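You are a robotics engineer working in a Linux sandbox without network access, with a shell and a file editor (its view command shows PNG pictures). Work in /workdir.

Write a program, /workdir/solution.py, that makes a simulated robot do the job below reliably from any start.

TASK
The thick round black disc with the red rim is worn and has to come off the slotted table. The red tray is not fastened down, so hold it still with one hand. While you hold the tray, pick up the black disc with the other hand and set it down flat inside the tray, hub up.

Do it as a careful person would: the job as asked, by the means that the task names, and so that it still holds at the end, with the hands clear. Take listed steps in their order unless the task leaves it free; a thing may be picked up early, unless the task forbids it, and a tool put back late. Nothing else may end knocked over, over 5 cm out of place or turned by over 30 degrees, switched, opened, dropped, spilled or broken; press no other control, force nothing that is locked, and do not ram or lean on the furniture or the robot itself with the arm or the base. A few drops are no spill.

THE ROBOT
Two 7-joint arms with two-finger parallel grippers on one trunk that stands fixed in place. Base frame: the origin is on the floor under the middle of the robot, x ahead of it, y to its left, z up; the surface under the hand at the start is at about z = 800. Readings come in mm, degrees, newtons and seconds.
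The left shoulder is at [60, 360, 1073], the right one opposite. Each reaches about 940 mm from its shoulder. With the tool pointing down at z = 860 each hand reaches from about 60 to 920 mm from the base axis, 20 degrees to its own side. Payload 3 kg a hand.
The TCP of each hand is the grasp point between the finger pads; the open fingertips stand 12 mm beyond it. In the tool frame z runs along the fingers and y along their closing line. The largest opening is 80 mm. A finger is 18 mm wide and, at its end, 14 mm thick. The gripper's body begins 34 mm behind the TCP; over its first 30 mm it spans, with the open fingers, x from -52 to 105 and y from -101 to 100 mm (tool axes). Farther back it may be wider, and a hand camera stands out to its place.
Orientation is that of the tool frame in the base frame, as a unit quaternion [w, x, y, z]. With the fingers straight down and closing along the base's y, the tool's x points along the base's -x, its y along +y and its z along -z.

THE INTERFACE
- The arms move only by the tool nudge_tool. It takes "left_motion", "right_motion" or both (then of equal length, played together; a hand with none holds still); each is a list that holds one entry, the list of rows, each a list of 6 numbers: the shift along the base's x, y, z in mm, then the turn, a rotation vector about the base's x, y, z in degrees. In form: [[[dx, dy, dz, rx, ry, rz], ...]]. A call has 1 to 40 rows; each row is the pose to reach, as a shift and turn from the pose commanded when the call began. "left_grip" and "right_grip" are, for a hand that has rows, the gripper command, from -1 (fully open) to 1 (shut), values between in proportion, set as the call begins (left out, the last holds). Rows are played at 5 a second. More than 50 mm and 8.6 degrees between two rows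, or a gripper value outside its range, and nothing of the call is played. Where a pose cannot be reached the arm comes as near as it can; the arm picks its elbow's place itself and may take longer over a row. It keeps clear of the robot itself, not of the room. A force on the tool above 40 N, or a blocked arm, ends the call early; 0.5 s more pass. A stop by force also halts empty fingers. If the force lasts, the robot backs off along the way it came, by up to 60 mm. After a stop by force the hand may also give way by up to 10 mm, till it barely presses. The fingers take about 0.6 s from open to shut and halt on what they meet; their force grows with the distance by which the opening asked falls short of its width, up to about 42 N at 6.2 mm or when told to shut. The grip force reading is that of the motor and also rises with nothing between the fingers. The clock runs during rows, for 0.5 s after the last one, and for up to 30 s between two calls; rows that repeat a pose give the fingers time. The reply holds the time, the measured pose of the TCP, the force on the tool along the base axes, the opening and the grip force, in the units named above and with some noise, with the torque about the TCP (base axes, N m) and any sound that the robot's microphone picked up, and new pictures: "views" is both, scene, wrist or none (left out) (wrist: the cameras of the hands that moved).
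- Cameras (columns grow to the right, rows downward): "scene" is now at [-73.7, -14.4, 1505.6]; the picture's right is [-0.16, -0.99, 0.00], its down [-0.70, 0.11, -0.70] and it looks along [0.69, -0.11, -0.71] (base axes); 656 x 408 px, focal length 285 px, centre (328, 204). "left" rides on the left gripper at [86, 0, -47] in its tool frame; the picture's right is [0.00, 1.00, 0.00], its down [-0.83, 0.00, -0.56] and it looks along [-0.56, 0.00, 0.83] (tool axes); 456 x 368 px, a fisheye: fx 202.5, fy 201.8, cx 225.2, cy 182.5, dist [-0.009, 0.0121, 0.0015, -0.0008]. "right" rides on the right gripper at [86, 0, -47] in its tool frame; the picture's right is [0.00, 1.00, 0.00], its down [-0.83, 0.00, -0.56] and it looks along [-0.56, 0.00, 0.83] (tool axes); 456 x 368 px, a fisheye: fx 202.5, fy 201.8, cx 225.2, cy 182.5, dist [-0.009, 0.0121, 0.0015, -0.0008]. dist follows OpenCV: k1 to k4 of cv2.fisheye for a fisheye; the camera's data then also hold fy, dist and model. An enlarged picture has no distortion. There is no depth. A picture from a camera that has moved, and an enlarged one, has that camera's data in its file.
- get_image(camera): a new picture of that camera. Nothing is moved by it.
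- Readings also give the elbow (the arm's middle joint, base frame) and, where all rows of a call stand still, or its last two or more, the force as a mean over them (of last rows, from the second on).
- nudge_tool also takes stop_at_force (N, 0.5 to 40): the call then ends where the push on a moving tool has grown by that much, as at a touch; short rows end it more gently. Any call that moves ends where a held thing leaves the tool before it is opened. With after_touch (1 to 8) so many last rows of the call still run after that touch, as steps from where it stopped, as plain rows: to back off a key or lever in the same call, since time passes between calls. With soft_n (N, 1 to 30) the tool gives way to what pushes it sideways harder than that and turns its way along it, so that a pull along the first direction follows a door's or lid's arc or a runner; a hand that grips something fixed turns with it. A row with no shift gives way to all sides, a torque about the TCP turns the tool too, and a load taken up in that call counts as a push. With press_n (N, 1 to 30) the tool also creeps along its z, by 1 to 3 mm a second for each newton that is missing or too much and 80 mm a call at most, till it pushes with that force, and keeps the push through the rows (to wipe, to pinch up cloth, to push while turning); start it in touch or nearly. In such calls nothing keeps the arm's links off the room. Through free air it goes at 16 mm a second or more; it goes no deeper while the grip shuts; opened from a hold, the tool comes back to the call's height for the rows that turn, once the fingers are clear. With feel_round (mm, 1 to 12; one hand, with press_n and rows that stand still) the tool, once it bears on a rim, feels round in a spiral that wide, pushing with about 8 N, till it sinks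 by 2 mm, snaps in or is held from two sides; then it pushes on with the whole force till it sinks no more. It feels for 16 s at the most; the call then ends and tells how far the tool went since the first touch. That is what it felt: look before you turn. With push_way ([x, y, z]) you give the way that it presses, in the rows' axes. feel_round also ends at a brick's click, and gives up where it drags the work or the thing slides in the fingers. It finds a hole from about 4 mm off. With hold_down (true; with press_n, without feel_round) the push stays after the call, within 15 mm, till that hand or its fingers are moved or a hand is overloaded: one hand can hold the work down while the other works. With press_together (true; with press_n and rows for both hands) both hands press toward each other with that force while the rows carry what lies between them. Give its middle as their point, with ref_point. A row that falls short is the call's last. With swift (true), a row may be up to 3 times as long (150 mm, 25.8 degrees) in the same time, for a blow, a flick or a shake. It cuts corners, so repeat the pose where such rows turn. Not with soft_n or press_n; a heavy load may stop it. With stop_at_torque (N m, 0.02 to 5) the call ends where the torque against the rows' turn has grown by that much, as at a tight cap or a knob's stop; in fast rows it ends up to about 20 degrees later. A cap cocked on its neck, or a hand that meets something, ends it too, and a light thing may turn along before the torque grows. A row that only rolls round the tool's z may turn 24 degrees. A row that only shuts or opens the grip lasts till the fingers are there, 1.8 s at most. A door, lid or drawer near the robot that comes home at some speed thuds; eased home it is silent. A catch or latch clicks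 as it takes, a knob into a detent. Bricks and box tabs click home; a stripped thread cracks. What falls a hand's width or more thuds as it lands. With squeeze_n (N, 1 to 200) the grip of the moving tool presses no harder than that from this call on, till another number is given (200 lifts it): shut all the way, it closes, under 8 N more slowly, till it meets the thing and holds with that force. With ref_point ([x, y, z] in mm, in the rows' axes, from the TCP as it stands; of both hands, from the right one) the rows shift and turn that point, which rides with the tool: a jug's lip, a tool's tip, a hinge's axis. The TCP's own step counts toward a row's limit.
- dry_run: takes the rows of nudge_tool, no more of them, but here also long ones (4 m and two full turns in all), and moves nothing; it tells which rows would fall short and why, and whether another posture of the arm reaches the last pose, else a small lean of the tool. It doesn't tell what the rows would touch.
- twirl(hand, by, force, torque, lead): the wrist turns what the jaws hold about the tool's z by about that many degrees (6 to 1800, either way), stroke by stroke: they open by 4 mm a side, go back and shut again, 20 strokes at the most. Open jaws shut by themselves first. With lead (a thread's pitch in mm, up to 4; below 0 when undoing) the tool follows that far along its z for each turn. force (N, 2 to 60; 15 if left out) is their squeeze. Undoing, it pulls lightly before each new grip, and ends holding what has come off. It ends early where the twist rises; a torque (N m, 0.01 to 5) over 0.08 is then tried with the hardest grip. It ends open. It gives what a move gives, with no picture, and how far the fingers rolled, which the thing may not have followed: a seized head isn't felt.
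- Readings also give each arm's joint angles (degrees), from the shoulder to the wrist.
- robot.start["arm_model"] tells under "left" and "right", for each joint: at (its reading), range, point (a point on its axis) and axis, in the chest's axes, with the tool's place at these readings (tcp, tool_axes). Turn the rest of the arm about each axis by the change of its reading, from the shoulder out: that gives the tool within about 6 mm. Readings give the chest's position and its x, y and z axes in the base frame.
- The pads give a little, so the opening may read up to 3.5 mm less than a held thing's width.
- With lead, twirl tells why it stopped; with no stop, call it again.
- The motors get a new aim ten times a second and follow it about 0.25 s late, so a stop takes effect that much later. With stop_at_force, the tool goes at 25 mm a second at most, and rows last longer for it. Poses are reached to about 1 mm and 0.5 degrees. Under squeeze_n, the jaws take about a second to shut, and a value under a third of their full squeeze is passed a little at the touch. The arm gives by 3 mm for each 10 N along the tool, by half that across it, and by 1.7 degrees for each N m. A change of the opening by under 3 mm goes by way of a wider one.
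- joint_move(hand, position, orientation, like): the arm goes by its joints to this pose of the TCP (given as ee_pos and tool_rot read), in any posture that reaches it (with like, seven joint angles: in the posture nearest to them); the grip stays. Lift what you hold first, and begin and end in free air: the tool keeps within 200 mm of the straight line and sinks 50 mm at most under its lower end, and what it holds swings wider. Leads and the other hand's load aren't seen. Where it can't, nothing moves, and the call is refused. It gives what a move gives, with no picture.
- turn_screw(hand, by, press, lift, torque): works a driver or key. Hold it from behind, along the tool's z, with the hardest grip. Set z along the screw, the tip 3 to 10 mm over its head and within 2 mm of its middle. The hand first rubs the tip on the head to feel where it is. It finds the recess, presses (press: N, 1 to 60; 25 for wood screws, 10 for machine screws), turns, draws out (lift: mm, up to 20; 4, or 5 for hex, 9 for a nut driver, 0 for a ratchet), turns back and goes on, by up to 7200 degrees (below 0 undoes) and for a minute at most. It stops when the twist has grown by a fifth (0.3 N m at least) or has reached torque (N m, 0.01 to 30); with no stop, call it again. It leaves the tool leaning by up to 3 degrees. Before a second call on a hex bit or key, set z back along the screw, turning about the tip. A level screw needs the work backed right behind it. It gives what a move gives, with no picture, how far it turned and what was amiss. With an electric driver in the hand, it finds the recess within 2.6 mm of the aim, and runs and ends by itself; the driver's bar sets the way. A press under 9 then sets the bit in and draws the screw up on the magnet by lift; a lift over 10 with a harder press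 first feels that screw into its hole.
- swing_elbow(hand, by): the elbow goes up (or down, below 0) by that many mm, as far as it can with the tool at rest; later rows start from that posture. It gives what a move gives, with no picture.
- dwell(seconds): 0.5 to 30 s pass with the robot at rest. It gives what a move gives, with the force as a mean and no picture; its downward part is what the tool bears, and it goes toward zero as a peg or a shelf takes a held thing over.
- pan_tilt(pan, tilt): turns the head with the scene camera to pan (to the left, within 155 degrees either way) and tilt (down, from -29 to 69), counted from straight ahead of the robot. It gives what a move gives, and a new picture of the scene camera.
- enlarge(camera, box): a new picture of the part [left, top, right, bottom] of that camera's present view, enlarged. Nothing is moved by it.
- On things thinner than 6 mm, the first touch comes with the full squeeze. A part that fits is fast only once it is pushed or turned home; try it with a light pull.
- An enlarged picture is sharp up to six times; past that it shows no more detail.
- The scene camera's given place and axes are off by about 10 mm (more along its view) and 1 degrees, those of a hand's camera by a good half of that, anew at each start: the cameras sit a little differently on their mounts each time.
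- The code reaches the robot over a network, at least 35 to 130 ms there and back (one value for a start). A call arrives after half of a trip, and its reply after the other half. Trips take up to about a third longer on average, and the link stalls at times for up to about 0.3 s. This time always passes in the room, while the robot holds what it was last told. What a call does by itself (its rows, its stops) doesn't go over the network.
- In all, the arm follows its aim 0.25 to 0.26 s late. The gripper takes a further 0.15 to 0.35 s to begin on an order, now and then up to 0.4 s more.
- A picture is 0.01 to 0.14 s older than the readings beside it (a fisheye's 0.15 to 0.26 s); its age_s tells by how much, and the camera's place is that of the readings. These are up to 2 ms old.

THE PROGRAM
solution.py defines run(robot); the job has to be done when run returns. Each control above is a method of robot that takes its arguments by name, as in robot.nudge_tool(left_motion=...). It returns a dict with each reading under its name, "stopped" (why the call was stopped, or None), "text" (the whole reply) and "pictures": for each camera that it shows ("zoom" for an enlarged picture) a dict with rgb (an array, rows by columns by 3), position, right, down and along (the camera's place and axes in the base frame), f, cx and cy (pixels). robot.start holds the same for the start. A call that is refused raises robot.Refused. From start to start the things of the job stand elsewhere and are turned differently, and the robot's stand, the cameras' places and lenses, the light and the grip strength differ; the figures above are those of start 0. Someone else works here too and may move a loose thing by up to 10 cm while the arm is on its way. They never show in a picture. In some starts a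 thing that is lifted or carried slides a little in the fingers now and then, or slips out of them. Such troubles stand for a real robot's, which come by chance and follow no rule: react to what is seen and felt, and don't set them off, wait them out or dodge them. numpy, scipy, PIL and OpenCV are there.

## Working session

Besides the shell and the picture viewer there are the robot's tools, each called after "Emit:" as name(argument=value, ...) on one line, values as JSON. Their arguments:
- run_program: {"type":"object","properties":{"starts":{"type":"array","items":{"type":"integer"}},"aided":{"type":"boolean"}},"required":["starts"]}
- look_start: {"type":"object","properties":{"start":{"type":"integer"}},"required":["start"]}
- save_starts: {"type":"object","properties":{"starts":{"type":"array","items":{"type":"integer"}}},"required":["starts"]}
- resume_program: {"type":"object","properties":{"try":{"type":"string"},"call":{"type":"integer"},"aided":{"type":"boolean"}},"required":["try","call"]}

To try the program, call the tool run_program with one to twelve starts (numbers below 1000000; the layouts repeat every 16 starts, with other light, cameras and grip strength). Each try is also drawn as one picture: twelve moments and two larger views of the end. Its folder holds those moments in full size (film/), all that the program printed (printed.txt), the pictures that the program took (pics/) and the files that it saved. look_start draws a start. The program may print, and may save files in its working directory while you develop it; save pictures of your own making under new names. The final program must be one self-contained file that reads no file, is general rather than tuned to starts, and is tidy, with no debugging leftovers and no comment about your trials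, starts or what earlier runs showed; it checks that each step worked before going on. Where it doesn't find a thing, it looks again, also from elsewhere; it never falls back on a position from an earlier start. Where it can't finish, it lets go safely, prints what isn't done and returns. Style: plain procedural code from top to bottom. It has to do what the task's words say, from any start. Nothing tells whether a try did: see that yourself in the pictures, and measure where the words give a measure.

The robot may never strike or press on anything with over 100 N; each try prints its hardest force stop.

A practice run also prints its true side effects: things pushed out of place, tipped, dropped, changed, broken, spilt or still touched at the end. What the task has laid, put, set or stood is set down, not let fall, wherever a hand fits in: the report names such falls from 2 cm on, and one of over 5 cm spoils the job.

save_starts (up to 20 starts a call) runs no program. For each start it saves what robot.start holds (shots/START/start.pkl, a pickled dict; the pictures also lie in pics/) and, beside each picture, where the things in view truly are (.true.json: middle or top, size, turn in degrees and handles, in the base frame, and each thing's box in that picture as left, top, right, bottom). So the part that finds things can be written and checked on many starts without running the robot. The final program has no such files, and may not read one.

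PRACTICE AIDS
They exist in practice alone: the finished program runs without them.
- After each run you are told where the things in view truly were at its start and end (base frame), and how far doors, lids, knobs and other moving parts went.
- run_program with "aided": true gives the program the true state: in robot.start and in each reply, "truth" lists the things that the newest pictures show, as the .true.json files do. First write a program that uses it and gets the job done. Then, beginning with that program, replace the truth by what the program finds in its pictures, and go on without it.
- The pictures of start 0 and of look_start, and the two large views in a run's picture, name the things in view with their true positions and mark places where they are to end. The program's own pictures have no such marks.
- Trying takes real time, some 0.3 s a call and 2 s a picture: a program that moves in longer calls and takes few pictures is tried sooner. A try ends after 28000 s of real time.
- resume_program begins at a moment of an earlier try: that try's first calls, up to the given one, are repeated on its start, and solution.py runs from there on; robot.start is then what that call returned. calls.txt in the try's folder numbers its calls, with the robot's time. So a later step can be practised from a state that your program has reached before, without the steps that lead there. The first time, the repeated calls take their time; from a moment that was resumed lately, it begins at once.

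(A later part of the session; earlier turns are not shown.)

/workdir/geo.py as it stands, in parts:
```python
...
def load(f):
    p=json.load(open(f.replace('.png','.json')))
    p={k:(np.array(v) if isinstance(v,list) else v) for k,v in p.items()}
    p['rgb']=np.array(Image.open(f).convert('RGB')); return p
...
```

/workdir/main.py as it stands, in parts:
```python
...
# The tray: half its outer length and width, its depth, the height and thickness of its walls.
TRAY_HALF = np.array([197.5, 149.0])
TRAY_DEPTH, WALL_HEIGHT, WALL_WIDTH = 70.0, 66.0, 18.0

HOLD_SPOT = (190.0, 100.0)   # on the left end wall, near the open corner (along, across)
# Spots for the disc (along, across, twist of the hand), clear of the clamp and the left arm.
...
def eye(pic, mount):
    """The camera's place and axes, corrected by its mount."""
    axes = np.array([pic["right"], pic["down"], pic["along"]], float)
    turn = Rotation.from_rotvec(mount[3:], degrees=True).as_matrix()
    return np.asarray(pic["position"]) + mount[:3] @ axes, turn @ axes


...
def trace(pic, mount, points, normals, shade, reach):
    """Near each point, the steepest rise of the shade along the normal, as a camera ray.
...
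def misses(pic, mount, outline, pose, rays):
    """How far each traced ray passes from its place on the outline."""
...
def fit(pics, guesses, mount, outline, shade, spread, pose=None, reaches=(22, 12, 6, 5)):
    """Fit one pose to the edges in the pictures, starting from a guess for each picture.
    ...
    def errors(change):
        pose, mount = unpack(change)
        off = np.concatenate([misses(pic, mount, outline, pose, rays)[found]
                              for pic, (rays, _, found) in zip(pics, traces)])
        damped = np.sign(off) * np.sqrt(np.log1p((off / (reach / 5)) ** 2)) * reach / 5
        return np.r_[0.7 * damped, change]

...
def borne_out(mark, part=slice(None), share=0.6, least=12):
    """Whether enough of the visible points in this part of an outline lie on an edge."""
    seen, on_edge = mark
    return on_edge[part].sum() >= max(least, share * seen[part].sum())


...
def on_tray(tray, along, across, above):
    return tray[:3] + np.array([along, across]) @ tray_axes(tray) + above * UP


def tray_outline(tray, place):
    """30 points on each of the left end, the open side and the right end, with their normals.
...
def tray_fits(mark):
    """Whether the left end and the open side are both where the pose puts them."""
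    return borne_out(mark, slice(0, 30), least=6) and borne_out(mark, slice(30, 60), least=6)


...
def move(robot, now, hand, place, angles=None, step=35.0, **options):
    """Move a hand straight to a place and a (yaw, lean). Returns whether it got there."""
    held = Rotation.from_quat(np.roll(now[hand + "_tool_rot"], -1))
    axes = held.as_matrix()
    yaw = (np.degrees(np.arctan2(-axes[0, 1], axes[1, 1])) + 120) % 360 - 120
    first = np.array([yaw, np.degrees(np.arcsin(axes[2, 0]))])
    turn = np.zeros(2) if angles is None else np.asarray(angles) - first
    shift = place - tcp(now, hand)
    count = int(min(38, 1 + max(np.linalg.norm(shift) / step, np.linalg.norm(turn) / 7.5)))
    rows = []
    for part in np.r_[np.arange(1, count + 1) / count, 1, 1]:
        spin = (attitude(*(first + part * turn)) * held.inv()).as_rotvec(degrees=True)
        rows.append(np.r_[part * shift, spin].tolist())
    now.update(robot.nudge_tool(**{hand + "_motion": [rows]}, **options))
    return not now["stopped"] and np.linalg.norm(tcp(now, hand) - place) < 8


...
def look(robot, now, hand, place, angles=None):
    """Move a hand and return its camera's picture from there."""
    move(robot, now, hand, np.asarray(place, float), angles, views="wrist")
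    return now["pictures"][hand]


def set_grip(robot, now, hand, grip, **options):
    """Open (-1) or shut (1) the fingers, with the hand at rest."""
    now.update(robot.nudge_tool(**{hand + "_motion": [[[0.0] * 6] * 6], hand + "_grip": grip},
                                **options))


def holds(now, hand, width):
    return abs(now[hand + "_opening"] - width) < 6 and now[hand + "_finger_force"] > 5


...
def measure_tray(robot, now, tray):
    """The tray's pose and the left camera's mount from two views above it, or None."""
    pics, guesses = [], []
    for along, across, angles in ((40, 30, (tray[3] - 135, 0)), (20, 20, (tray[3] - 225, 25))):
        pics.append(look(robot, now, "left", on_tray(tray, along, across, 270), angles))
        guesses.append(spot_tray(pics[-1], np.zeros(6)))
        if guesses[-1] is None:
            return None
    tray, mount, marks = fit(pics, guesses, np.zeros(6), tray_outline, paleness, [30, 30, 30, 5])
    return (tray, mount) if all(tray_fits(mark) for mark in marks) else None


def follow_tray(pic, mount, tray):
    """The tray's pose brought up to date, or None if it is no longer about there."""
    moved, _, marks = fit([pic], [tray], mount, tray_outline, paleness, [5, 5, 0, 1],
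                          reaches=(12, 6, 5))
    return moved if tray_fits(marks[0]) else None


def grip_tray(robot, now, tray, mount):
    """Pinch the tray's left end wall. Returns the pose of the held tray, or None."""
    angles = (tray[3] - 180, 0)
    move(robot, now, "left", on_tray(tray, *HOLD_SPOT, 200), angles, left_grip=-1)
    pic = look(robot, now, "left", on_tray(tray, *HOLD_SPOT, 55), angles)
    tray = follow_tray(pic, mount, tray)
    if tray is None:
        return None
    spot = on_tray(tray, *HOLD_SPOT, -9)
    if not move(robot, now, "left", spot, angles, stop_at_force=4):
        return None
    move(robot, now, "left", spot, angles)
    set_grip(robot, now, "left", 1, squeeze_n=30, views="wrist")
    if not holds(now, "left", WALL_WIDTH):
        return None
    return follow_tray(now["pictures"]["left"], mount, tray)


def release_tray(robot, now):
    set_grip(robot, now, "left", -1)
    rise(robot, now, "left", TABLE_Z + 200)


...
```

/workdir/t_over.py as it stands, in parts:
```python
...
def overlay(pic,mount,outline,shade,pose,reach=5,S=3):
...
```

Emit:
run_program(starts=[0,1], aided=true)

```text
start 0: the program ran to its end; ended at 173 s after 60 calls; force stops 0; side effects: none; picture: runs/007_start0/film.png
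truly, at the start (base frame, mm): red tray middle [649.0, -19.0, 717.0], turned 137.0 degrees; round black disc middle [640.0, -503.0, 821.0], turned -140.0 degrees; red tray top [649.0, -19.0, 684.0], turned 137.0 degrees; worn sanding disc middle [640.0, -503.0, 800.0], turned -95.0 degrees; blue clamp jaw middle [715.0, -149.0, 867.0], slid to 0.0 (shut 0.0, open 5.0)
truly, at the end (base frame, mm): red tray middle [653.0, -12.0, 717.0], turned 136.0 degrees; round black disc middle [640.0, -503.0, 821.0], turned -140.0 degrees; red tray top [653.0, -12.0, 684.0], turned 136.0 degrees; worn sanding disc middle [640.0, -503.0, 800.0], turned -95.0 degrees; blue clamp jaw middle [715.0, -149.0, 867.0], slid to 0.0 (shut 0.0, open 5.0)
truly, parts that move: blue clamp jaw slides from 0 (shut) to 5 (open) mm: 0 at the start, 0 to 0 on the way, 0 at the end
4, 193.9, 947.5] F [0.37, 0.31, -0.1] op 80.0 0.1 [([653.0, -13.0, 717.0], 0)] 
44 126.6 left [712.1, 195.6, 803.5] F [0.05, -0.26, -0.61] op 80.0 0.0 [([653.0, -13.0, 717.0], 0)] 
     fit tray_outline [661.5 -13.9 747.5 137.3]  [[(27, 25), (20, 20), (0, 0)]]
45 130.2 left [717.4, 194.9, 737.5] F [-0.28, 0.06, -0.27] op 80.0 0.1 [([653.0, -13.0, 717.0], 0)] 
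46 131.5 left [717.0, 193.0, 738.5] F [-0.04, 0.19, -0.21] op 80.0 0.1 [([653.0, -13.0, 717.0], 0)] 
47 135.3 left [715.1, 190.5, 738.6] F [-1.56, -1.6, 0.25] op 18.0 27.2 [([653.0, -13.0, 717.0], 0)] 
     fit tray_outline [662.2 -13.4 747.5 137.3]  [[(4, 4), (13, 13), (0, 0)]]
48 137.9 left [716.7, 192.7, 738.8] F [-0.57, -0.5, 0.21] op 80.0 0.0 [([653.0, -13.0, 717.0], 0)] 
49 141.2 left [714.7, 191.7, 998.6] F [0.0, 0.15, 0.69] op 80.0 0.0 [([653.0, -13.0, 717.0], 0)] 
50 143.6 left [519.6, 100.3, 1099.7] F [-0.38, -0.52, 0.24] op 80.0 0.1 [([653.0, -13.0, 717.0], 0)] 
51 145.9 left [655.2, 45.1, 1022.1] F [0.26, 0.02, -0.24] op 80.0 0.0 [([653.0, -13.0, 717.0], 0)] 
     fit tray_outline [653.2 -11.6 754.2 137.2]  [[(30, 28), (23, 23), (23, 21)]]
52 149.7 left [648.4, 22.7, 1019.2] F [-0.07, 0.1, 0.32] op 80.0 0.0 [([653.0, -13.0, 717.0], 0)] 
     fit tray_outline [657.  -11.8 756.9 137. ]  [[(30, 28), (30, 30), (8, 8)]]
     fit tray_outline [656.9 -12.4 748.  137.2] [ 0.1  2.7  8.4 -0.4  0.1  0.1] [[(30, 30), (23, 23), (23, 21)], [(30, 28), (30, 30), (8, 7)]]
53 152.4 left [714.3, 194.3, 946.8] F [0.21, 0.02, -0.23] op 80.0 0.0 [([653.0, -13.0, 717.0], 0)] 
54 154.5 left [710.7, 196.4, 804.1] F [0.18, 0.4, -0.48] op 80.0 0.1 [([653.0, -13.0, 717.0], 0)] 
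     fit tray_outline [661.8 -12.8 748.  137.1]  [[(27, 25), (21, 21), (0, 0)]]
55 158.2 left [717.3, 194.0, 737.7] F [-0.21, 0.16, 0.14] op 80.0 0.0 [([653.0, -13.0, 717.0], 0)] 
56 159.4 left [718.9, 194.1, 739.7] F [0.02, -0.34, -0.19] op 80.0 0.0 [([653.0, -13.0, 717.0], 0)] 
57 163.6 left [716.8, 190.7, 739.7] F [-2.95, -2.57, 0.83] op 18.0 24.7 [([653.0, -12.0, 717.0], 0)] 
     fit tray_outline [656.  -19.3 748.  137.2]  [[(6, 1), (13, 13), (0, 0)]]
58 167.0 left [716.8, 191.1, 739.6] F [0.08, -0.04, -0.07] op 80.1 0.1 [([653.0, -12.0, 717.0], 0)] 
59 170.2 left [719.6, 195.3, 1000.4] F [-0.1, 0.23, 0.51] op 80.1 0.0 [([653.0, -12.0, 717.0], 0)] 
60 172.6 left [520.5, 100.2, 1100.4] F [-0.65, -0.04, -0.1] op 80.1 0.0 [([653.0, -12.0, 717.0], 0)] 
== hold_tray None
Not done: the tray could not be found and held; the disc was left alone.

start 1: the program ran to its end; ended at 160 s after 60 calls; force stops 0; side effects: none; picture: runs/007_start1/film.png
truly, at the start (base frame, mm): red tray middle [578.0, 52.0, 717.0], turned 137.0 degrees; round black disc middle [698.0, -278.0, 821.0], turned 18.0 degrees; red tray top [578.0, 52.0, 684.0], turned 137.0 degrees; worn sanding disc middle [698.0, -278.0, 800.0], turned 63.0 degrees; blue clamp jaw middle [644.0, -78.0, 867.0], slid to 0.0 (shut 0.0, open 5.0)
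truly, at the end (base frame, mm): red tray middle [583.0, 60.0, 717.0], turned 136.0 degrees; round black disc middle [698.0, -278.0, 821.0], turned 18.0 degrees; red tray top [583.0, 60.0, 684.0], turned 136.0 degrees; worn sanding disc middle [698.0, -278.0, 800.0], turned 63.0 degrees; blue clamp jaw middle [644.0, -78.0, 867.0], slid to 0.0 (shut 0.0, open 5.0)
truly, parts that move: blue clamp jaw slides from 0 (shut) to 5 (open) mm: 0 at the start, 0 to 0 on the way, 0 at the end
 114.1 left [641.7, 267.2, 948.5] F [0.18, 0.58, -0.43] op 80.5 0.0 [([582.0, 58.0, 717.0], 0)] 
44 116.1 left [642.3, 266.8, 805.7] F [-0.02, 0.15, -0.34] op 80.5 0.0 [([582.0, 58.0, 717.0], 0)] 
     fit tray_outline [587.5  60.  749.2 136.7]  [[(28, 25), (19, 19), (0, 0)]]
45 119.9 left [645.6, 265.3, 740.2] F [0.09, 0.01, 0.21] op 80.5 0.2 [([582.0, 58.0, 717.0], 0)] 
46 121.1 left [644.9, 266.6, 740.1] F [-0.18, -0.01, -0.2] op 80.5 0.0 [([582.0, 58.0, 717.0], 0)] 
47 124.8 left [643.1, 263.6, 740.1] F [-3.17, -3.06, 0.73] op 18.1 28.0 [([582.0, 59.0, 717.0], 0)] 
     fit tray_outline [587.9  61.4 749.2 136.6]  [[(3, 3), (12, 12), (0, 0)]]
48 127.8 left [643.1, 263.6, 740.2] F [-0.23, 0.05, 0.04] op 79.4 0.0 [([582.0, 59.0, 717.0], 0)] 
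49 131.0 left [645.3, 266.9, 999.8] F [-0.12, -0.2, 0.4] op 79.4 0.0 [([582.0, 59.0, 717.0], 0)] 
50 133.4 left [520.0, 99.7, 1101.3] F [-0.25, -0.67, 0.47] op 79.4 0.1 [([582.0, 59.0, 717.0], 0)] 
51 135.0 left [580.9, 109.0, 1020.0] F [0.49, 0.01, -0.01] op 79.4 0.1 [([582.0, 59.0, 717.0], 0)] 
     fit tray_outline [576.4  56.5 756.4 136.4]  [[(30, 26), (23, 23), (22, 22)]]
52 138.6 left [572.5, 87.4, 1018.7] F [0.2, -0.36, 0.1] op 79.4 0.1 [([582.0, 59.0, 717.0], 0)] 
     fit tray_outline [581.9  64.5 760.4 136.5]  [[(30, 26), (30, 30), (8, 8)]]
     fit tray_outline [585.8  60.2 748.7 136.6] [ 0.6  4.1 11.7 -0.1 -0.4 -0.1] [[(30, 25), (23, 23), (22, 21)], [(30, 26), (30, 30), (8, 8)]]
53 141.2 left [644.5, 267.8, 948.7] F [0.05, 0.31, -0.14] op 79.4 0.1 [([582.0, 59.0, 717.0], 0)] 
54 143.1 left [642.5, 266.6, 801.9] F [0.16, 0.0, -0.55] op 79.4 0.1 [([582.0, 59.0, 717.0], 0)] 
     fit tray_outline [588.5  60.5 748.7 136.5]  [[(27, 25), (19, 19), (0, 0)]]
55 146.6 left [646.9, 266.5, 740.5] F [0.31, -0.32, -0.18] op 79.4 0.1 [([582.0, 59.0, 717.0], 0)] 
56 147.8 left [647.1, 267.2, 740.7] F [-0.02, -0.02, 0.21] op 79.4 0.0 [([582.0, 59.0, 717.0], 0)] 
57 151.3 left [644.9, 264.1, 740.7] F [-3.98, -3.15, 1.97] op 18.3 27.4 [([583.0, 60.0, 717.0], 0)] 
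     fit tray_outline [589.   62.1 748.7 136.3]  [[(3, 3), (13, 13), (0, 0)]]
58 154.2 left [644.9, 264.1, 740.7] F [-0.16, 0.07, -0.18] op 80.0 0.1 [([583.0, 60.0, 717.0], 0)] 
59 157.3 left [647.7, 267.6, 1000.4] F [-0.34, 0.03, 0.48] op 80.0 0.0 [([583.0, 60.0, 717.0], 0)] 
60 159.7 left [520.4, 98.0, 1100.0] F [-0.21, -0.52, 0.29] op 80.0 0.1 [([583.0, 60.0, 717.0], 0)] 
== hold_tray None
Not done: the tray could not be found and held; the disc was left alone.
```

```bash
cd /workdir; head -16 runs/007_start0/printed.txt | cut -c1-250; head -16 runs/007_start1/printed.txt | cut -c1-250; ls runs/007_start0/pics/*.png | head -8
cat > t_tdims.py <<'EOF'
import main, geo, numpy as np, glob
from main import *
from t_over import overlay
from PIL import Image
np.set_printoptions(precision=2,suppress=True,linewidth=200)
def dims(sets,poses,x):
  for reach in (12,8,5,4,4):
    def setd(x):
        main.TRAY_HALF=x[:2]; main.WALL_HEIGHT=x[2]
    setd(x)
    P=lambda x,k: poses[k]+np.r_[x[3+9*k:5+9*k],0,x[5+9*k]]
    M=lambda x,k: x[6+9*k:12+9*k]
    tr=[[trace(p,M(x,k),*tray_outline(P(x,k),eye(p,M(x,k))[0]),paleness,reach) for p in pics] for k,pics in enumerate(sets)]
    def f(x):
        setd(x); r=[]
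        for k,pics in enumerate(sets):
            r+=[misses(p,M(x,k),tray_outline,P(x,k),t[0])[t[2]] for p,t in zip(pics,tr[k])]+[M(x,k)/[10,10,20,1,1,1],x[3+9*k:6+9*k]*.3]
        return np.concatenate(r)
    o=least_squares(f,x,loss='cauchy',f_scale=reach/8); x=o.x
    print(x,np.median(np.abs(o.fun)))
  setd(x); return x,P,M
A=[geo.load(f) for f in sorted(glob.glob('runs/007_start0/pics/*_left.png'))[1:4]+sorted(glob.glob('runs/003_start0/pics/*_left.png'))[1:]]
B=[geo.load(f) for f in sorted(glob.glob('runs/007_start1/pics/*_left.png'))[0:4]]
x,P,M=dims([A,B],np.array([[649,-19,754,137.],[578,52,754,137.]]),np.r_[197,149,66,np.zeros(18)])
ims=[overlay(p,M(x,0),tray_outline,paleness,P(x,0),S=2)[0:600,60:860] for p in A[:3]+[A[6]]]
Image.fromarray(np.vstack([np.hstack(ims[:2]),np.hstack(ims[2:])])).save('pics/a.png')
EOF
python3 t_tdims.py
```

```text
1 2.6 left [666.0, 29.3, 1017.3] F [0.67, 0.05, 0.15] op 79.8 0.0 [([649.0, -19.0, 717.0], 0)] 
     fit tray_outline [649.6 -18.3 754.2 138. ]  [[(30, 29), (21, 21), (21, 21)]]
2 6.4 left [662.7, 7.0, 1022.9] F [-0.06, -0.27, 0.21] op 79.8 0.0 [([649.0, -19.0, 717.0], 0)] 
     fit tray_outline [653.6 -18.  755.5 137.9]  [[(30, 28), (30, 30), (6, 6)]]
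     fit tray_outline [652.3 -19.5 751.1 137.9] [-0.1  1.5  5.  -0.2  0.2 -0. ] [[(30, 27), (21, 21), (21, 21)], [(30, 27), (30, 30), (6, 6)]]
3 9.1 left [704.7, 189.1, 952.0] F [-0.22, 0.21, -0.5] op 79.8 0.0 [([649.0, -19.0, 717.0], 0)] 
4 11.1 left [705.1, 189.2, 804.3] F [-0.03, 0.04, -0.43] op 79.8 0.1 [([649.0, -19.0, 717.0], 0)] 
     fit tray_outline [655.8 -18.  751.1 138. ]  [[(27, 24), (21, 21), (0, 0)]]
5 14.7 left [710.0, 189.4, 741.5] F [0.11, 0.27, -0.34] op 79.8 0.0 [([649.0, -19.0, 717.0], 0)] 
6 15.9 left [707.9, 189.7, 742.7] F [-0.03, 0.06, 0.0] op 79.8 0.0 [([649.0, -19.0, 717.0], 0)] 
7 19.8 left [707.3, 188.9, 742.7] F [-0.34, -1.22, 0.06] op 18.0 28.3 [([650.0, -17.0, 717.0], 0)] 
     fit tray_outline [651.  -22.9 751.1 138.1]  [[(6, 0), (13, 13), (0, 0)]]
8 22.5 left [708.1, 189.7, 742.6] F [-0.35, -0.32, 0.1] op 79.9 0.1 [([650.0, -17.0, 717.0], 0)] 
9 25.7 left [708.2, 189.7, 1002.0] F [-0.09, -0.2, 0.49] op 79.9 0.1 [([650.0, -17.0, 717.0], 0)] 
10 28.1 left [521.0, 99.1, 1098.8] F [-0.23, -0.34, 0.24] op 79.9 0.1 [([650.0, -17.0, 717.0], 0)] 
11 30.2 left [650.1, 41.8, 1021.3] F [0.91, -0.22, -0.19] op 79.9 0.0 [([650.0, -17.0, 717.0], 0)] 
1 2.0 left [593.7, 92.2, 1019.2] F [0.33, -0.55, -0.35] op 80.1 0.1 [([578.0, 52.0, 717.0], 0)] 
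     fit tray_outline [572.4  49.4 755.8 137.3]  [[(30, 27), (21, 21), (20, 20)]]
2 5.7 left [585.4, 70.4, 1021.2] F [-0.1, 0.0, 0.04] op 80.1 0.1 [([578.0, 52.0, 717.0], 0)] 
     fit tray_outline [578.2  56.5 761.  137.3]  [[(30, 25), (30, 30), (8, 5)]]
     fit tray_outline [582.   52.8 747.8 137.6] [-0.6  3.5 11.9 -0.1 -0.6 -0. ] [[(30, 28), (21, 21), (20, 20)], [(30, 27), (30, 30), (8, 8)]]
3 8.5 left [635.3, 261.1, 946.5] F [0.28, 0.61, 0.22] op 80.1 0.1 [([578.0, 52.0, 717.0], 0)] 
4 10.4 left [637.8, 260.3, 804.2] F [0.65, -0.09, -0.45] op 80.1 0.1 [([578.0, 52.0, 717.0], 0)] 
     fit tray_outline [584.7  52.6 747.8 137.6]  [[(28, 26), (19, 19), (0, 0)]]
5 14.0 left [638.1, 261.5, 739.7] F [0.07, 0.06, -0.39] op 80.1 0.0 [([578.0, 52.0, 717.0], 0)] 
6 15.2 left [639.2, 260.2, 738.0] F [0.31, 0.02, 0.13] op 80.1 0.0 [([578.0, 52.0, 717.0], 0)] 
7 18.8 left [638.6, 259.3, 738.1] F [-0.49, -1.19, 0.2] op 18.1 27.7 [([580.0, 54.0, 717.0], 0)] 
     fit tray_outline [579.7  47.5 747.8 137.8]  [[(5, 1), (11, 11), (0, 0)]]
8 21.2 left [638.4, 260.4, 737.9] F [0.01, -0.64, -0.07] op 80.0 0.1 [([580.0, 54.0, 717.0], 0)] 
9 24.4 left [638.6, 258.6, 1000.3] F [-0.1, 0.0, 0.55] op 80.0 0.1 [([580.0, 54.0, 717.0], 0)] 
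10 26.7 left [521.0, 102.5, 1098.2] F [-0.58, -0.27, 0.37] op 80.0 0.0 [([580.0, 54.0, 717.0], 0)] 
11 28.3 left [577.0, 103.1, 1021.4] F [0.22, 0.13, -0.52] op 80.0 0.0 [([580.0, 54.0, 717.0], 0)] 
runs/007_start0/pics/000_left.png
runs/007_start0/pics/000_right.png
runs/007_start0/pics/000_scene.png
runs/007_start0/pics/001_left.png
runs/007_start0/pics/002_left.png
runs/007_start0/pics/005_left.png
runs/007_start0/pics/009_left.png
runs/007_start0/pics/014_left.png
[198.74 148.46  64.49   0.19   0.52   0.21  -2.48   4.3   -0.55  -0.43   0.12  -0.84   0.62   0.35   0.01  -2.47   7.16   3.83  -0.26  -0.51  -0.58] 0.348550602249043
[198.7  148.4   64.57   0.2    0.62   0.23  -2.51   4.21  -0.52  -0.43   0.12  -0.84   0.75   0.39   0.09  -2.69   6.91   4.25  -0.24  -0.56  -0.55] 0.3664989174619865
[198.71 148.41  64.81   0.26   0.58   0.23  -2.5    4.24  -0.51  -0.43   0.13  -0.85   0.63   0.37   0.04  -2.67   7.07   4.16  -0.26  -0.53  -0.6 ] 0.3250544549240227
[198.73 148.37  64.89   0.26   0.59   0.21  -2.5    4.28  -0.47  -0.43   0.14  -0.85   0.61   0.34   0.05  -2.81   6.97   4.13  -0.24  -0.55  -0.59] 0.34385545822335895
[198.62 148.38  64.82   0.24   0.64   0.19  -2.53   4.2   -0.43  -0.43   0.13  -0.87   0.75   0.39   0.08  -2.83   6.89   4.38  -0.25  -0.57  -0.58] 0.3539446444271691
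```

View /workdir/pics/a.png

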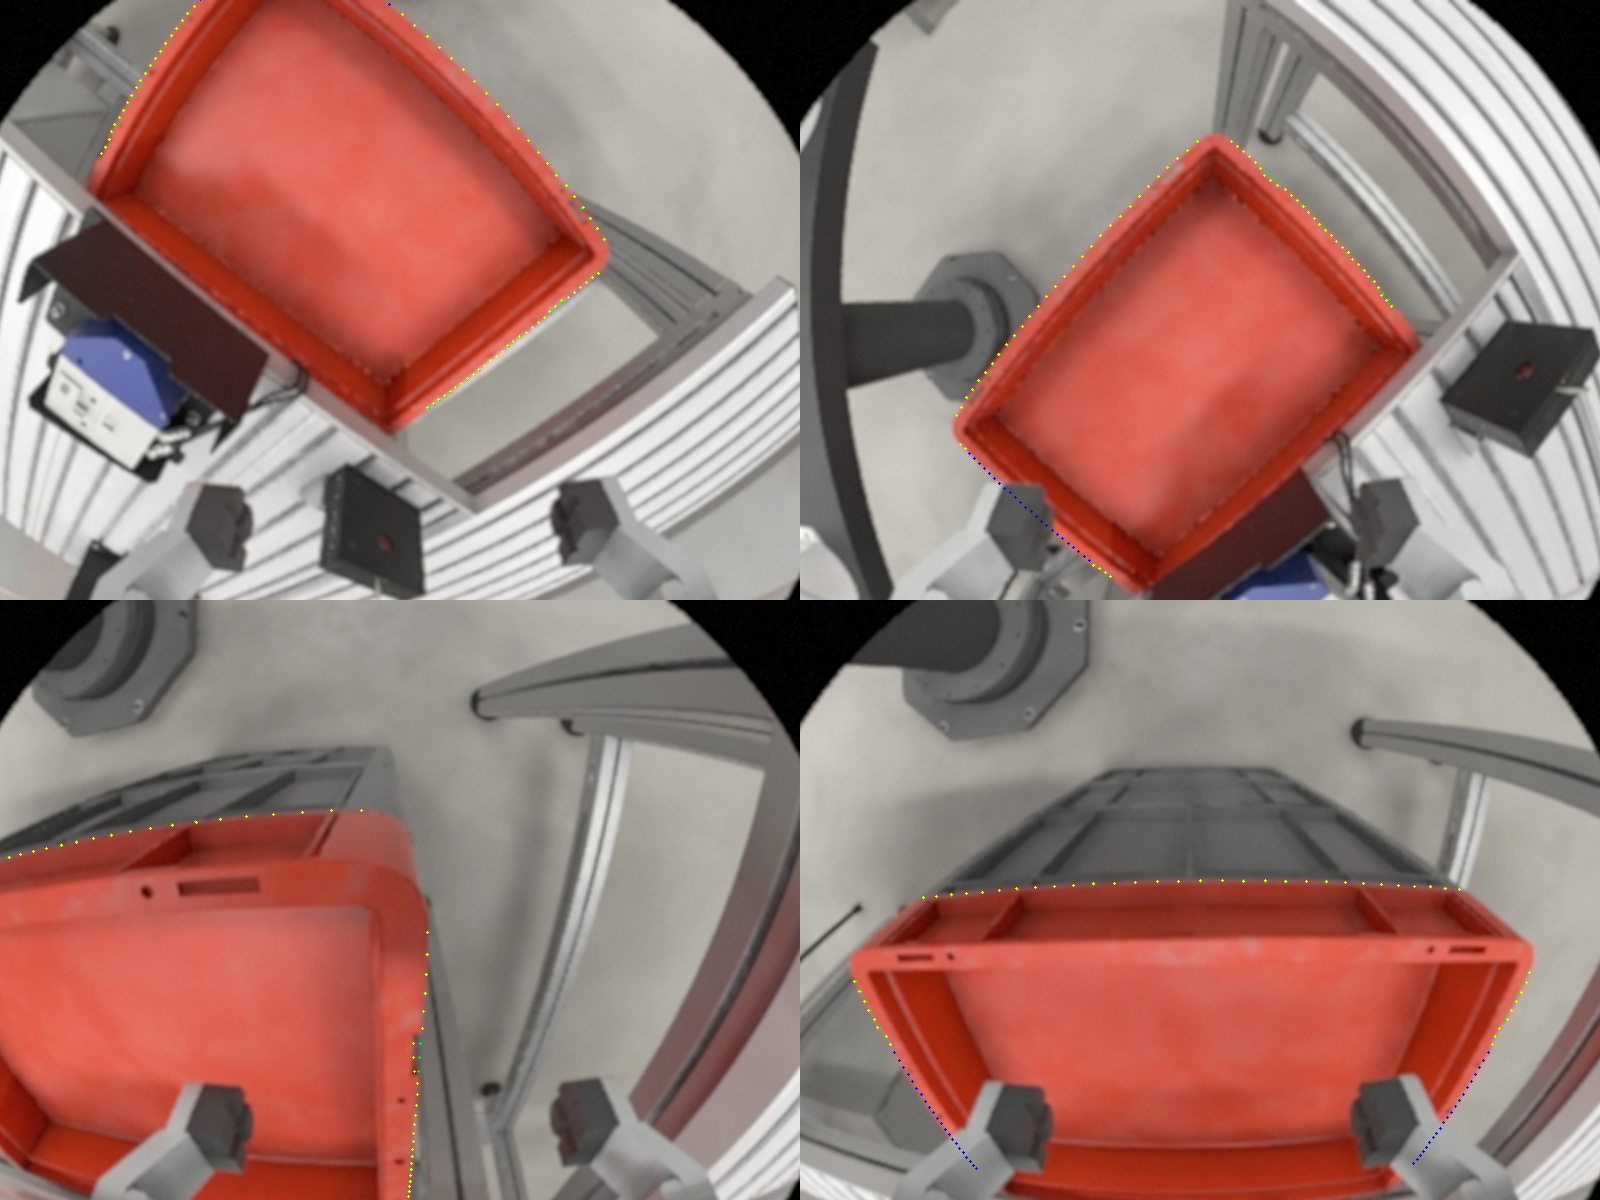

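```bash
cd /workdir; python3 - <<'EOF'
s=open('main.py').read()
s=s.replace("np.array([197.5, 149.0])","np.array([198.8, 148.5])").replace("70.0, 66.0, 18.0","70.0, 65.0, 18.0")
s=s.replace("0.7 * damped","1.2 * damped")
s=s.replace('''    yaw = (np.degrees(np.arctan2(-axes[0, 1], axes[1, 1])) + 120) % 360 - 120
''','''    least = {"left": -180, "right": -90}[hand]
    yaw = (np.degrees(np.arctan2(-axes[0, 1], axes[1, 1])) - least) % 360 + least
''')
s=s.replace('''    for along, across, angles in ((40, 30, (tray[3] - 135, 0)), (20, 20, (tray[3] - 225, 25))):
        pics.append(look(robot, now, "left", on_tray(tray, along, across, 270), angles))
''','''    for along, across, twist, lean in TRAY_VIEWS:
        place = on_tray(tray, along, across, 290)
        pics.append(look(robot, now, "left", place, (tray[3] + twist, lean)))
''').replace("from two views above it","from several views above it")
s=s.replace("HOLD_SPOT =","# Views of the tray that calibrate the left camera (along, across, twist of the hand, lean).\nTRAY_VIEWS = [(-25, 40, -90, 0), (45, 40, -270, 0), (0, 20, -180, 25)]\nHOLD_SPOT =")
a=s.index("def follow_tray");b=s.index("def release_tray")
s=s[:a]+'''def grip_tray(robot, now, tray, mount):
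    """Pinch the tray's left end wall. Returns the pose of the held tray, or None."""
    angles = (tray[3] - 180, 0)
    move(robot, now, "left", on_tray(tray, *HOLD_SPOT, 200), angles, left_grip=-1)
    pic = look(robot, now, "left", on_tray(tray, *HOLD_SPOT, 55), angles)
    tray, _, marks = fit([pic], [tray], mount, tray_outline, paleness, [5, 5, 0, 0.3],
                         reaches=(12, 6, 5))
    if not tray_fits(marks[0]):
        return None
    if not move(robot, now, "left", on_tray(tray, *HOLD_SPOT, -9), angles, stop_at_force=4):
        return None
    set_grip(robot, now, "left", 1, squeeze_n=30, views="wrist")
    _, _, marks = fit([now["pictures"]["left"]], [tray], mount, tray_outline, paleness,
                      [2, 2, 0, 0], reaches=(10,))
    in_place = borne_out(marks[0], slice(30, 60), least=4)
    return tray if in_place and holds(now, "left", WALL_WIDTH) else None


'''+s[b:]
open('main.py','w').write(s)
EOF
cat main.py devwrap.py > solution.py
```

```text
(no output)
```

Emit:
run_program(starts=[0,1], aided=true)

```text
start 0: the program ran to its end; ended at 101 s after 38 calls; force stops 0; side effects: none; picture: runs/008_start0/film.png
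truly, at the start (base frame, mm): red tray middle [649.0, -19.0, 717.0], turned 137.0 degrees; round black disc middle [640.0, -503.0, 821.0], turned -140.0 degrees; red tray top [649.0, -19.0, 684.0], turned 137.0 degrees; worn sanding disc middle [640.0, -503.0, 800.0], turned -95.0 degrees; blue clamp jaw middle [715.0, -149.0, 867.0], slid to 0.0 (shut 0.0, open 5.0)
truly, at the end (base frame, mm): red tray middle [649.0, -19.0, 717.0], turned 137.0 degrees; round black disc middle [614.0, -46.0, 705.0], turned -75.0 degrees; red tray top [649.0, -19.0, 684.0], turned 137.0 degrees; blue clamp jaw middle [715.0, -149.0, 867.0], slid to 0.0 (shut 0.0, open 5.0)
truly, parts that move: blue clamp jaw slides from 0 (shut) to 5 (open) mm: 0 at the start, 0 to 0 on the way, 0 at the end
-0.35, -0.07] op 80.0 0.1 [([623.0, -286.0, 823.0], 2)] 
23 65.8 right [624.4, -284.6, 875.3] F [-0.22, -0.31, -0.17] op 80.0 0.0 [([623.0, -286.0, 823.0], 2)] 
     fit disc_outline [ 621.5 -284.9  801.2]  [(58, 35, 24, 24)]
24 67.1 right [622.2, -284.9, 863.4] F [0.22, -0.38, 0.01] op 80.0 0.0 [([623.0, -286.0, 823.0], 2)] 
25 70.1 right [621.1, -285.1, 836.0] F [0.3, -1.4, 1.3] op 80.0 0.1 [([623.0, -286.0, 823.0], 2)] ["stopped in row 12 (right hand): the force on the tool changed by as much as was asked; the commanded pose now lies on the row's line, as far along as "]
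     fit disc_outline [ 622.1 -285.3  802.5]  [(32, 20, 24, 21)]
26 71.4 right [621.6, -284.7, 836.7] F [1.21, -1.17, -0.33] op 80.0 0.1 [([623.0, -286.0, 823.0], 2)] 
27 73.6 right [622.0, -284.6, 837.0] F [1.05, -1.01, 0.27] op 52.1 41.9 [([624.0, -286.0, 824.0], 2)] 
== grip_disc held
28 75.9 right [621.6, -285.0, 916.6] F [-0.3, 0.22, -1.05] op 52.2 42.2 [([623.0, -286.0, 903.0], 2)] 
29 77.7 right [620.8, -284.9, 965.9] F [-0.17, -0.15, -1.32] op 52.2 41.8 [([622.0, -286.0, 952.0], 2)] 
30 80.7 right [612.0, -49.0, 963.4] F [0.14, 0.8, -1.37] op 52.2 42.0 [([614.0, -49.0, 950.0], 3)] 
31 83.6 right [613.4, -49.3, 915.9] F [-0.3, 0.1, 0.0] op 0.0 14.7 [([615.0, -46.0, 705.0], 0)] ['heard: thud', 'stopped in row 2 (right hand): the held thing left the tool; the commanded pose is now the measured one']
== set_down False
32 86.0 right [613.3, -49.1, 916.1] F [0.15, -0.07, 0.17] op 79.9 0.0 [([614.0, -46.0, 705.0], 0)] 
33 87.4 right [614.0, -48.7, 964.8] F [0.27, -0.2, 0.24] op 79.9 0.1 [([614.0, -46.0, 705.0], 0)] 
34 88.7 right [613.5, -48.9, 964.7] F [0.09, -0.05, 0.05] op 79.9 0.1 [([614.0, -46.0, 705.0], 0)] 
     fit disc_outline [ 702.4 -210.4  775.7]  [(49, 12, 24, 10)]
     fit disc_outline [415.7  13.6 816.6]  [(44, 9, 14, 0)]
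     fit disc_outline [ 669.9 -267.2  806.5]  [(43, 14, 19, 5)]
     fit disc_outline [612.1 -45.4 684. ]  [(72, 72, 24, 24)]
== find_disc [612.1 -45.4 684. ]
35 92.6 right [521.3, -327.2, 1049.4] F [-0.16, -0.23, 0.1] op 79.9 0.1 [([614.0, -46.0, 705.0], 0)] 
36 95.5 left [704.4, 189.0, 746.0] F [-0.28, 0.1, 0.12] op 79.7 0.1 [([649.0, -19.0, 717.0], 0)] 
37 98.7 left [704.7, 188.3, 999.8] F [0.14, 0.11, 0.38] op 79.7 0.0 [([649.0, -19.0, 717.0], 0)] 
38 100.9 left [609.1, 20.9, 1008.0] F [-0.39, -0.57, 0.15] op 79.7 0.1 [([649.0, -19.0, 717.0], 0)] 
     fit disc_outline [616.3 -47.5 682. ]  [(72, 72, 24, 24)]
Done: the disc lies in the tray, hub up.

start 1: the program ran to its end; ended at 106 s after 38 calls; force stops 0; side effects: none; picture: runs/008_start1/film.png
truly, at the start (base frame, mm): red tray middle [578.0, 52.0, 717.0], turned 137.0 degrees; round black disc middle [698.0, -278.0, 821.0], turned 18.0 degrees; red tray top [578.0, 52.0, 684.0], turned 137.0 degrees; worn sanding disc middle [698.0, -278.0, 800.0], turned 63.0 degrees; blue clamp jaw middle [644.0, -78.0, 867.0], slid to 0.0 (shut 0.0, open 5.0)
truly, at the end (base frame, mm): red tray middle [578.0, 52.0, 717.0], turned 137.0 degrees; round black disc middle [538.0, 22.0, 705.0], turned 63.0 degrees; red tray top [578.0, 52.0, 684.0], turned 137.0 degrees; blue clamp jaw middle [644.0, -78.0, 867.0], slid to 0.0 (shut 0.0, open 5.0); grey stacking crate middle [579.0, 51.0, 570.0], turned 137.0 degrees
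truly, parts that move: blue clamp jaw slides from 0 (shut) to 5 (open) mm: 0 at the start, 0 to 0 on the way, 0 at the end
0.0 [([699.0, -278.0, 821.0], 0)] 
     fit disc_outline [ 698.1 -277.6  800. ]  [(60, 44, 24, 24)]
23 60.8 right [698.7, -277.8, 861.6] F [0.37, 0.38, -0.4] op 79.6 0.1 [([699.0, -278.0, 821.0], 0)] 
24 64.0 right [697.8, -275.7, 828.5] F [-0.1, -0.3, 0.4] op 79.6 0.0 [([699.0, -278.0, 821.0], 0)] ["stopped in row 13 (right hand): the force on the tool changed by as much as was asked; the commanded pose now lies on the row's line, as far along as "]
     fit disc_outline [ 698.1 -277.6  800.1]  [(31, 23, 24, 21)]
25 65.2 right [697.7, -277.4, 829.5] F [-0.2, -0.04, 0.38] op 79.6 0.0 [([699.0, -279.0, 821.0], 0)] 
26 67.6 right [697.7, -277.3, 829.4] F [0.09, -0.13, -0.15] op 53.2 35.1 [([699.0, -279.0, 821.0], 0)] 
== grip_disc held
27 69.8 right [698.3, -278.0, 909.1] F [0.05, 0.2, -1.3] op 53.2 34.8 [([700.0, -279.0, 900.0], 1)] 
28 71.5 right [697.5, -277.0, 965.2] F [-0.07, 0.18, -0.94] op 53.2 35.2 [([699.0, -278.0, 956.0], 0)] 
29 75.3 right [535.5, 21.9, 965.7] F [-0.22, 0.46, -1.2] op 53.2 34.9 [([538.0, 22.0, 957.0], 0)] 
30 85.6 right [537.1, 21.1, 732.7] F [-0.02, 0.15, -1.56] op 53.2 35.0 [([539.0, 21.0, 724.0], 0)] 
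31 87.8 right [536.3, 22.3, 714.4] F [-0.2, -0.1, -0.3] op 53.2 34.9 [([538.0, 22.0, 705.0], 0)] ["stopped in row 8 (right hand): the force on the tool changed by as much as was asked; the commanded pose now lies on the row's line, as far along as t"]
== set_down True
32 89.9 right [536.4, 21.4, 714.4] F [-0.16, -0.02, -0.19] op 80.0 0.1 [([538.0, 22.0, 705.0], 0)] 
33 93.1 right [535.8, 20.0, 964.9] F [-0.07, -0.25, 0.48] op 80.0 0.0 [([538.0, 22.0, 705.0], 0)] 
34 94.3 right [535.8, 19.9, 964.7] F [-0.13, -0.16, 0.16] op 80.0 0.0 [([538.0, 22.0, 705.0], 0)] 
     fit disc_outline [357.6  50.7 798.4]  [(58, 17, 24, 0)]
     fit disc_outline [336.3 -24.3 784. ]  [(58, 17, 24, 1)]
     fit disc_outline [ 627.  -106.1  817.1]  [(50, 11, 24, 4)]
     fit disc_outline [537.7  23.  683.4]  [(72, 72, 24, 24)]
== find_disc [537.7  23.  683.4]
35 98.2 right [519.7, -329.6, 1049.3] F [-0.07, -0.5, -0.21] op 80.0 0.1 [([538.0, 22.0, 705.0], 0)] 
36 100.8 left [635.7, 257.5, 745.6] F [0.11, -0.12, 0.08] op 80.2 0.0 [([578.0, 52.0, 717.0], 0)] 
37 104.0 left [635.8, 257.5, 998.8] F [-0.14, -0.12, 0.25] op 80.2 0.1 [([578.0, 52.0, 717.0], 0)] 
38 106.1 left [536.4, 94.5, 1005.0] F [-0.16, -0.63, 0.03] op 80.2 0.0 [([578.0, 52.0, 717.0], 0)] 
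     fit disc_outline [539.2  21.1 682.3]  [(72, 72, 24, 24)]
Done: the disc lies in the tray, hub up.
```

```bash
cd /workdir; cut -c1-220 $(ls -d runs/*_start0 | tail -1)/printed.txt
```

```text
1 2.5 left [613.4, -11.7, 1038.8] F [0.6, -0.03, 0.2] op 79.8 0.0 [([649.0, -19.0, 717.0], 0)] 
     fit tray_outline [640.6 -37.8 775.  138.1]  [[(30, 26), (30, 29), (0, 0)]]
2 8.4 left [665.4, 39.8, 1040.9] F [-0.11, -0.24, 0.17] op 79.8 0.0 [([649.0, -19.0, 717.0], 0)] 
     fit tray_outline [651.5 -19.9 754.2 137.9]  [[(30, 26), (30, 29), (30, 27)]]
3 12.2 left [644.9, -4.5, 1039.8] F [-0.83, 0.13, -0.08] op 79.8 0.0 [([649.0, -19.0, 717.0], 0)] 
     fit tray_outline [648.9 -15.9 753.6 137.8]  [[(30, 28), (30, 30), (29, 27)]]
     fit tray_outline [649.2 -18.5 755.7 137.9] [-0.7  5.7 -1.4 -0.5  0.1  0.1] [[(30, 26), (30, 30), (30, 26)], [(30, 28), (30, 30), (30, 27)], [(30, 26), (30, 30), (29, 27)]]
4 15.2 left [702.3, 189.4, 955.3] F [0.07, 0.24, -0.24] op 79.8 0.1 [([649.0, -19.0, 717.0], 0)] 
5 17.3 left [702.7, 188.8, 811.5] F [0.26, 0.27, -0.62] op 79.8 0.0 [([649.0, -19.0, 717.0], 0)] 
     fit tray_outline [654.  -18.4 755.7 138.1]  [[(30, 27), (22, 22), (0, 0)]]
6 20.9 left [705.5, 189.6, 745.8] F [0.12, -0.17, 0.09] op 79.8 0.0 [([649.0, -19.0, 717.0], 0)] 
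7 24.8 left [705.2, 189.2, 746.1] F [-0.22, 0.12, 0.05] op 18.3 27.7 [([650.0, -18.0, 717.0], 0)] 
     fit tray_outline [655.1 -17.6 755.7 138.1]  [[(6, 5), (14, 14), (0, 0)]]
== hold_tray (array([654. , -18.4, 755.7, 138.1]), array([-0.7,  5.7, -1.4, -0.5,  0.1,  0.1]))
8 26.0 right [491.6, -357.1, 1039.4] F [-0.08, -0.09, 0.11] op 79.8 0.1 [([640.0, -503.0, 821.0], 0)] 
     fit disc_outline [ 618.7 -504.1  814.3]  [(63, 52, 24, 21)]
== find_disc [ 618.7 -504.1  814.3]
9 28.4 right [619.7, -503.5, 964.9] F [1.03, -0.36, -0.05] op 79.8 0.0 [([640.0, -503.0, 821.0], 0)] 
     fit disc_outline [ 618.5 -503.7  816.7]  [(72, 60, 24, 24)]
10 33.4 right [617.1, -504.6, 964.8] F [0.45, -0.34, 0.33] op 79.8 0.1 [([640.0, -503.0, 821.0], 0)] 
     fit disc_outline [ 654.3 -514.5  817.2]  [(72, 60, 24, 24)]
     fit disc_outline [ 638.4 -502.3  799.8] [ 1.6  5.4 25.1  0.4  0.   0.1] [(72, 60, 24, 24), (72, 60, 24, 24)]
11 34.9 right [638.1, -502.3, 964.3] F [0.4, 0.11, 0.07] op 79.8 0.0 [([640.0, -503.0, 821.0], 0)] 
12 39.5 right [639.4, -503.0, 874.5] F [0.28, 0.08, 0.13] op 79.8 0.2 [([640.0, -503.0, 821.0], 0)] 
     fit disc_outline [ 638.9 -502.3  800.4]  [(59, 54, 24, 23)]
13 40.8 right [638.5, -501.7, 863.3] F [0.47, -0.17, 0.12] op 79.8 0.0 [([640.0, -503.0, 821.0], 0)] 
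14 44.2 right [639.1, -501.1, 828.7] F [-0.3, -0.2, 1.9] op 79.8 0.0 [([640.0, -503.0, 820.0], 0)] ["stopped in row 14 (right hand): the force on the tool changed by as much as was asked; the commanded pose now lies on t
     fit disc_outline [ 639.4 -502.6  800. ]  [(30, 28, 17, 17)]
15 45.5 right [639.6, -503.1, 829.1] F [-0.04, -0.14, -0.17] op 79.8 0.1 [([640.0, -504.0, 821.0], 0)] 
16 47.7 right [639.1, -502.9, 828.8] F [0.04, 0.16, -0.12] op 53.4 42.7 [([640.0, -504.0, 821.0], 0)] 
== grip_disc held
17 49.9 right [639.3, -503.4, 909.4] F [0.38, 0.25, -0.97] op 53.4 42.0 [([640.0, -504.0, 901.0], 0)] 
18 51.8 right [639.3, -503.0, 964.0] F [0.08, 0.19, -1.81] op 53.4 41.7 [([640.0, -504.0, 956.0], 0)] 
19 55.3 right [618.5, -182.6, 965.3] F [0.0, 3.4, 0.2] op 0.0 29.6 [([623.0, -286.0, 823.0], 2)] ['heard: thud', 'stopped in row 15 (right hand): the held thing left the tool; the commanded pose is now the measured one']
20 57.8 right [618.9, -185.5, 965.7] F [-0.09, 0.09, -0.05] op 80.0 0.1 [([623.0, -286.0, 823.0], 2)] 
21 59.0 right [618.9, -185.5, 965.7] F [0.17, -0.15, -0.5] op 80.0 0.1 [([623.0, -286.0, 823.0], 2)] 
     fit disc_outline [ 622.5 -285.   801.9]  [(72, 63, 24, 24)]
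== find_disc [ 622.5 -285.   801.9]
22 61.2 right [621.2, -286.0, 964.6] F [-0.09, -0.35, -0.07] op 80.0 0.1 [([623.0, -286.0, 823.0], 2)] 
23 65.8 right [624.4, -284.6, 875.3] F [-0.22, -0.31, -0.17] op 80.0 0.0 [([623.0, -286.0, 823.0], 2)] 
     fit disc_outline [ 621.5 -284.9  801.2]  [(58, 35, 24, 24)]
24 67.1 right [622.2, -284.9, 863.4] F [0.22, -0.38, 0.01] op 80.0 0.0 [([623.0, -286.0, 823.0], 2)] 
25 70.1 right [621.1, -285.1, 836.0] F [0.3, -1.4, 1.3] op 80.0 0.1 [([623.0, -286.0, 823.0], 2)] ["stopped in row 12 (right hand): the force on the tool changed by as much as was asked; the commanded pose now lies on th
     fit disc_outline [ 622.1 -285.3  802.5]  [(32, 20, 24, 21)]
26 71.4 right [621.6, -284.7, 836.7] F [1.21, -1.17, -0.33] op 80.0 0.1 [([623.0, -286.0, 823.0], 2)] 
27 73.6 right [622.0, -284.6, 837.0] F [1.05, -1.01, 0.27] op 52.1 41.9 [([624.0, -286.0, 824.0], 2)] 
== grip_disc held
28 75.9 right [621.6, -285.0, 916.6] F [-0.3, 0.22, -1.05] op 52.2 42.2 [([623.0, -286.0, 903.0], 2)] 
29 77.7 right [620.8, -284.9, 965.9] F [-0.17, -0.15, -1.32] op 52.2 41.8 [([622.0, -286.0, 952.0], 2)] 
30 80.7 right [612.0, -49.0, 963.4] F [0.14, 0.8, -1.37] op 52.2 42.0 [([614.0, -49.0, 950.0], 3)] 
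31 83.6 right [613.4, -49.3, 915.9] F [-0.3, 0.1, 0.0] op 0.0 14.7 [([615.0, -46.0, 705.0], 0)] ['heard: thud', 'stopped in row 2 (right hand): the held thing left the tool; the commanded pose is now the measured one']
== set_down False
32 86.0 right [613.3, -49.1, 916.1] F [0.15, -0.07, 0.17] op 79.9 0.0 [([614.0, -46.0, 705.0], 0)] 
33 87.4 right [614.0, -48.7, 964.8] F [0.27, -0.2, 0.24] op 79.9 0.1 [([614.0, -46.0, 705.0], 0)] 
34 88.7 right [613.5, -48.9, 964.7] F [0.09, -0.05, 0.05] op 79.9 0.1 [([614.0, -46.0, 705.0], 0)] 
     fit disc_outline [ 702.4 -210.4  775.7]  [(49, 12, 24, 10)]
     fit disc_outline [415.7  13.6 816.6]  [(44, 9, 14, 0)]
     fit disc_outline [ 669.9 -267.2  806.5]  [(43, 14, 19, 5)]
     fit disc_outline [612.1 -45.4 684. ]  [(72, 72, 24, 24)]
== find_disc [612.1 -45.4 684. ]
35 92.6 right [521.3, -327.2, 1049.4] F [-0.16, -0.23, 0.1] op 79.9 0.1 [([614.0, -46.0, 705.0], 0)] 
36 95.5 left [704.4, 189.0, 746.0] F [-0.28, 0.1, 0.12] op 79.7 0.1 [([649.0, -19.0, 717.0], 0)] 
37 98.7 left [704.7, 188.3, 999.8] F [0.14, 0.11, 0.38] op 79.7 0.0 [([649.0, -19.0, 717.0], 0)] 
38 100.9 left [609.1, 20.9, 1008.0] F [-0.39, -0.57, 0.15] op 79.7 0.1 [([649.0, -19.0, 717.0], 0)] 
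     fit disc_outline [616.3 -47.5 682. ]  [(72, 72, 24, 24)]
Done: the disc lies in the tray, hub up.
```

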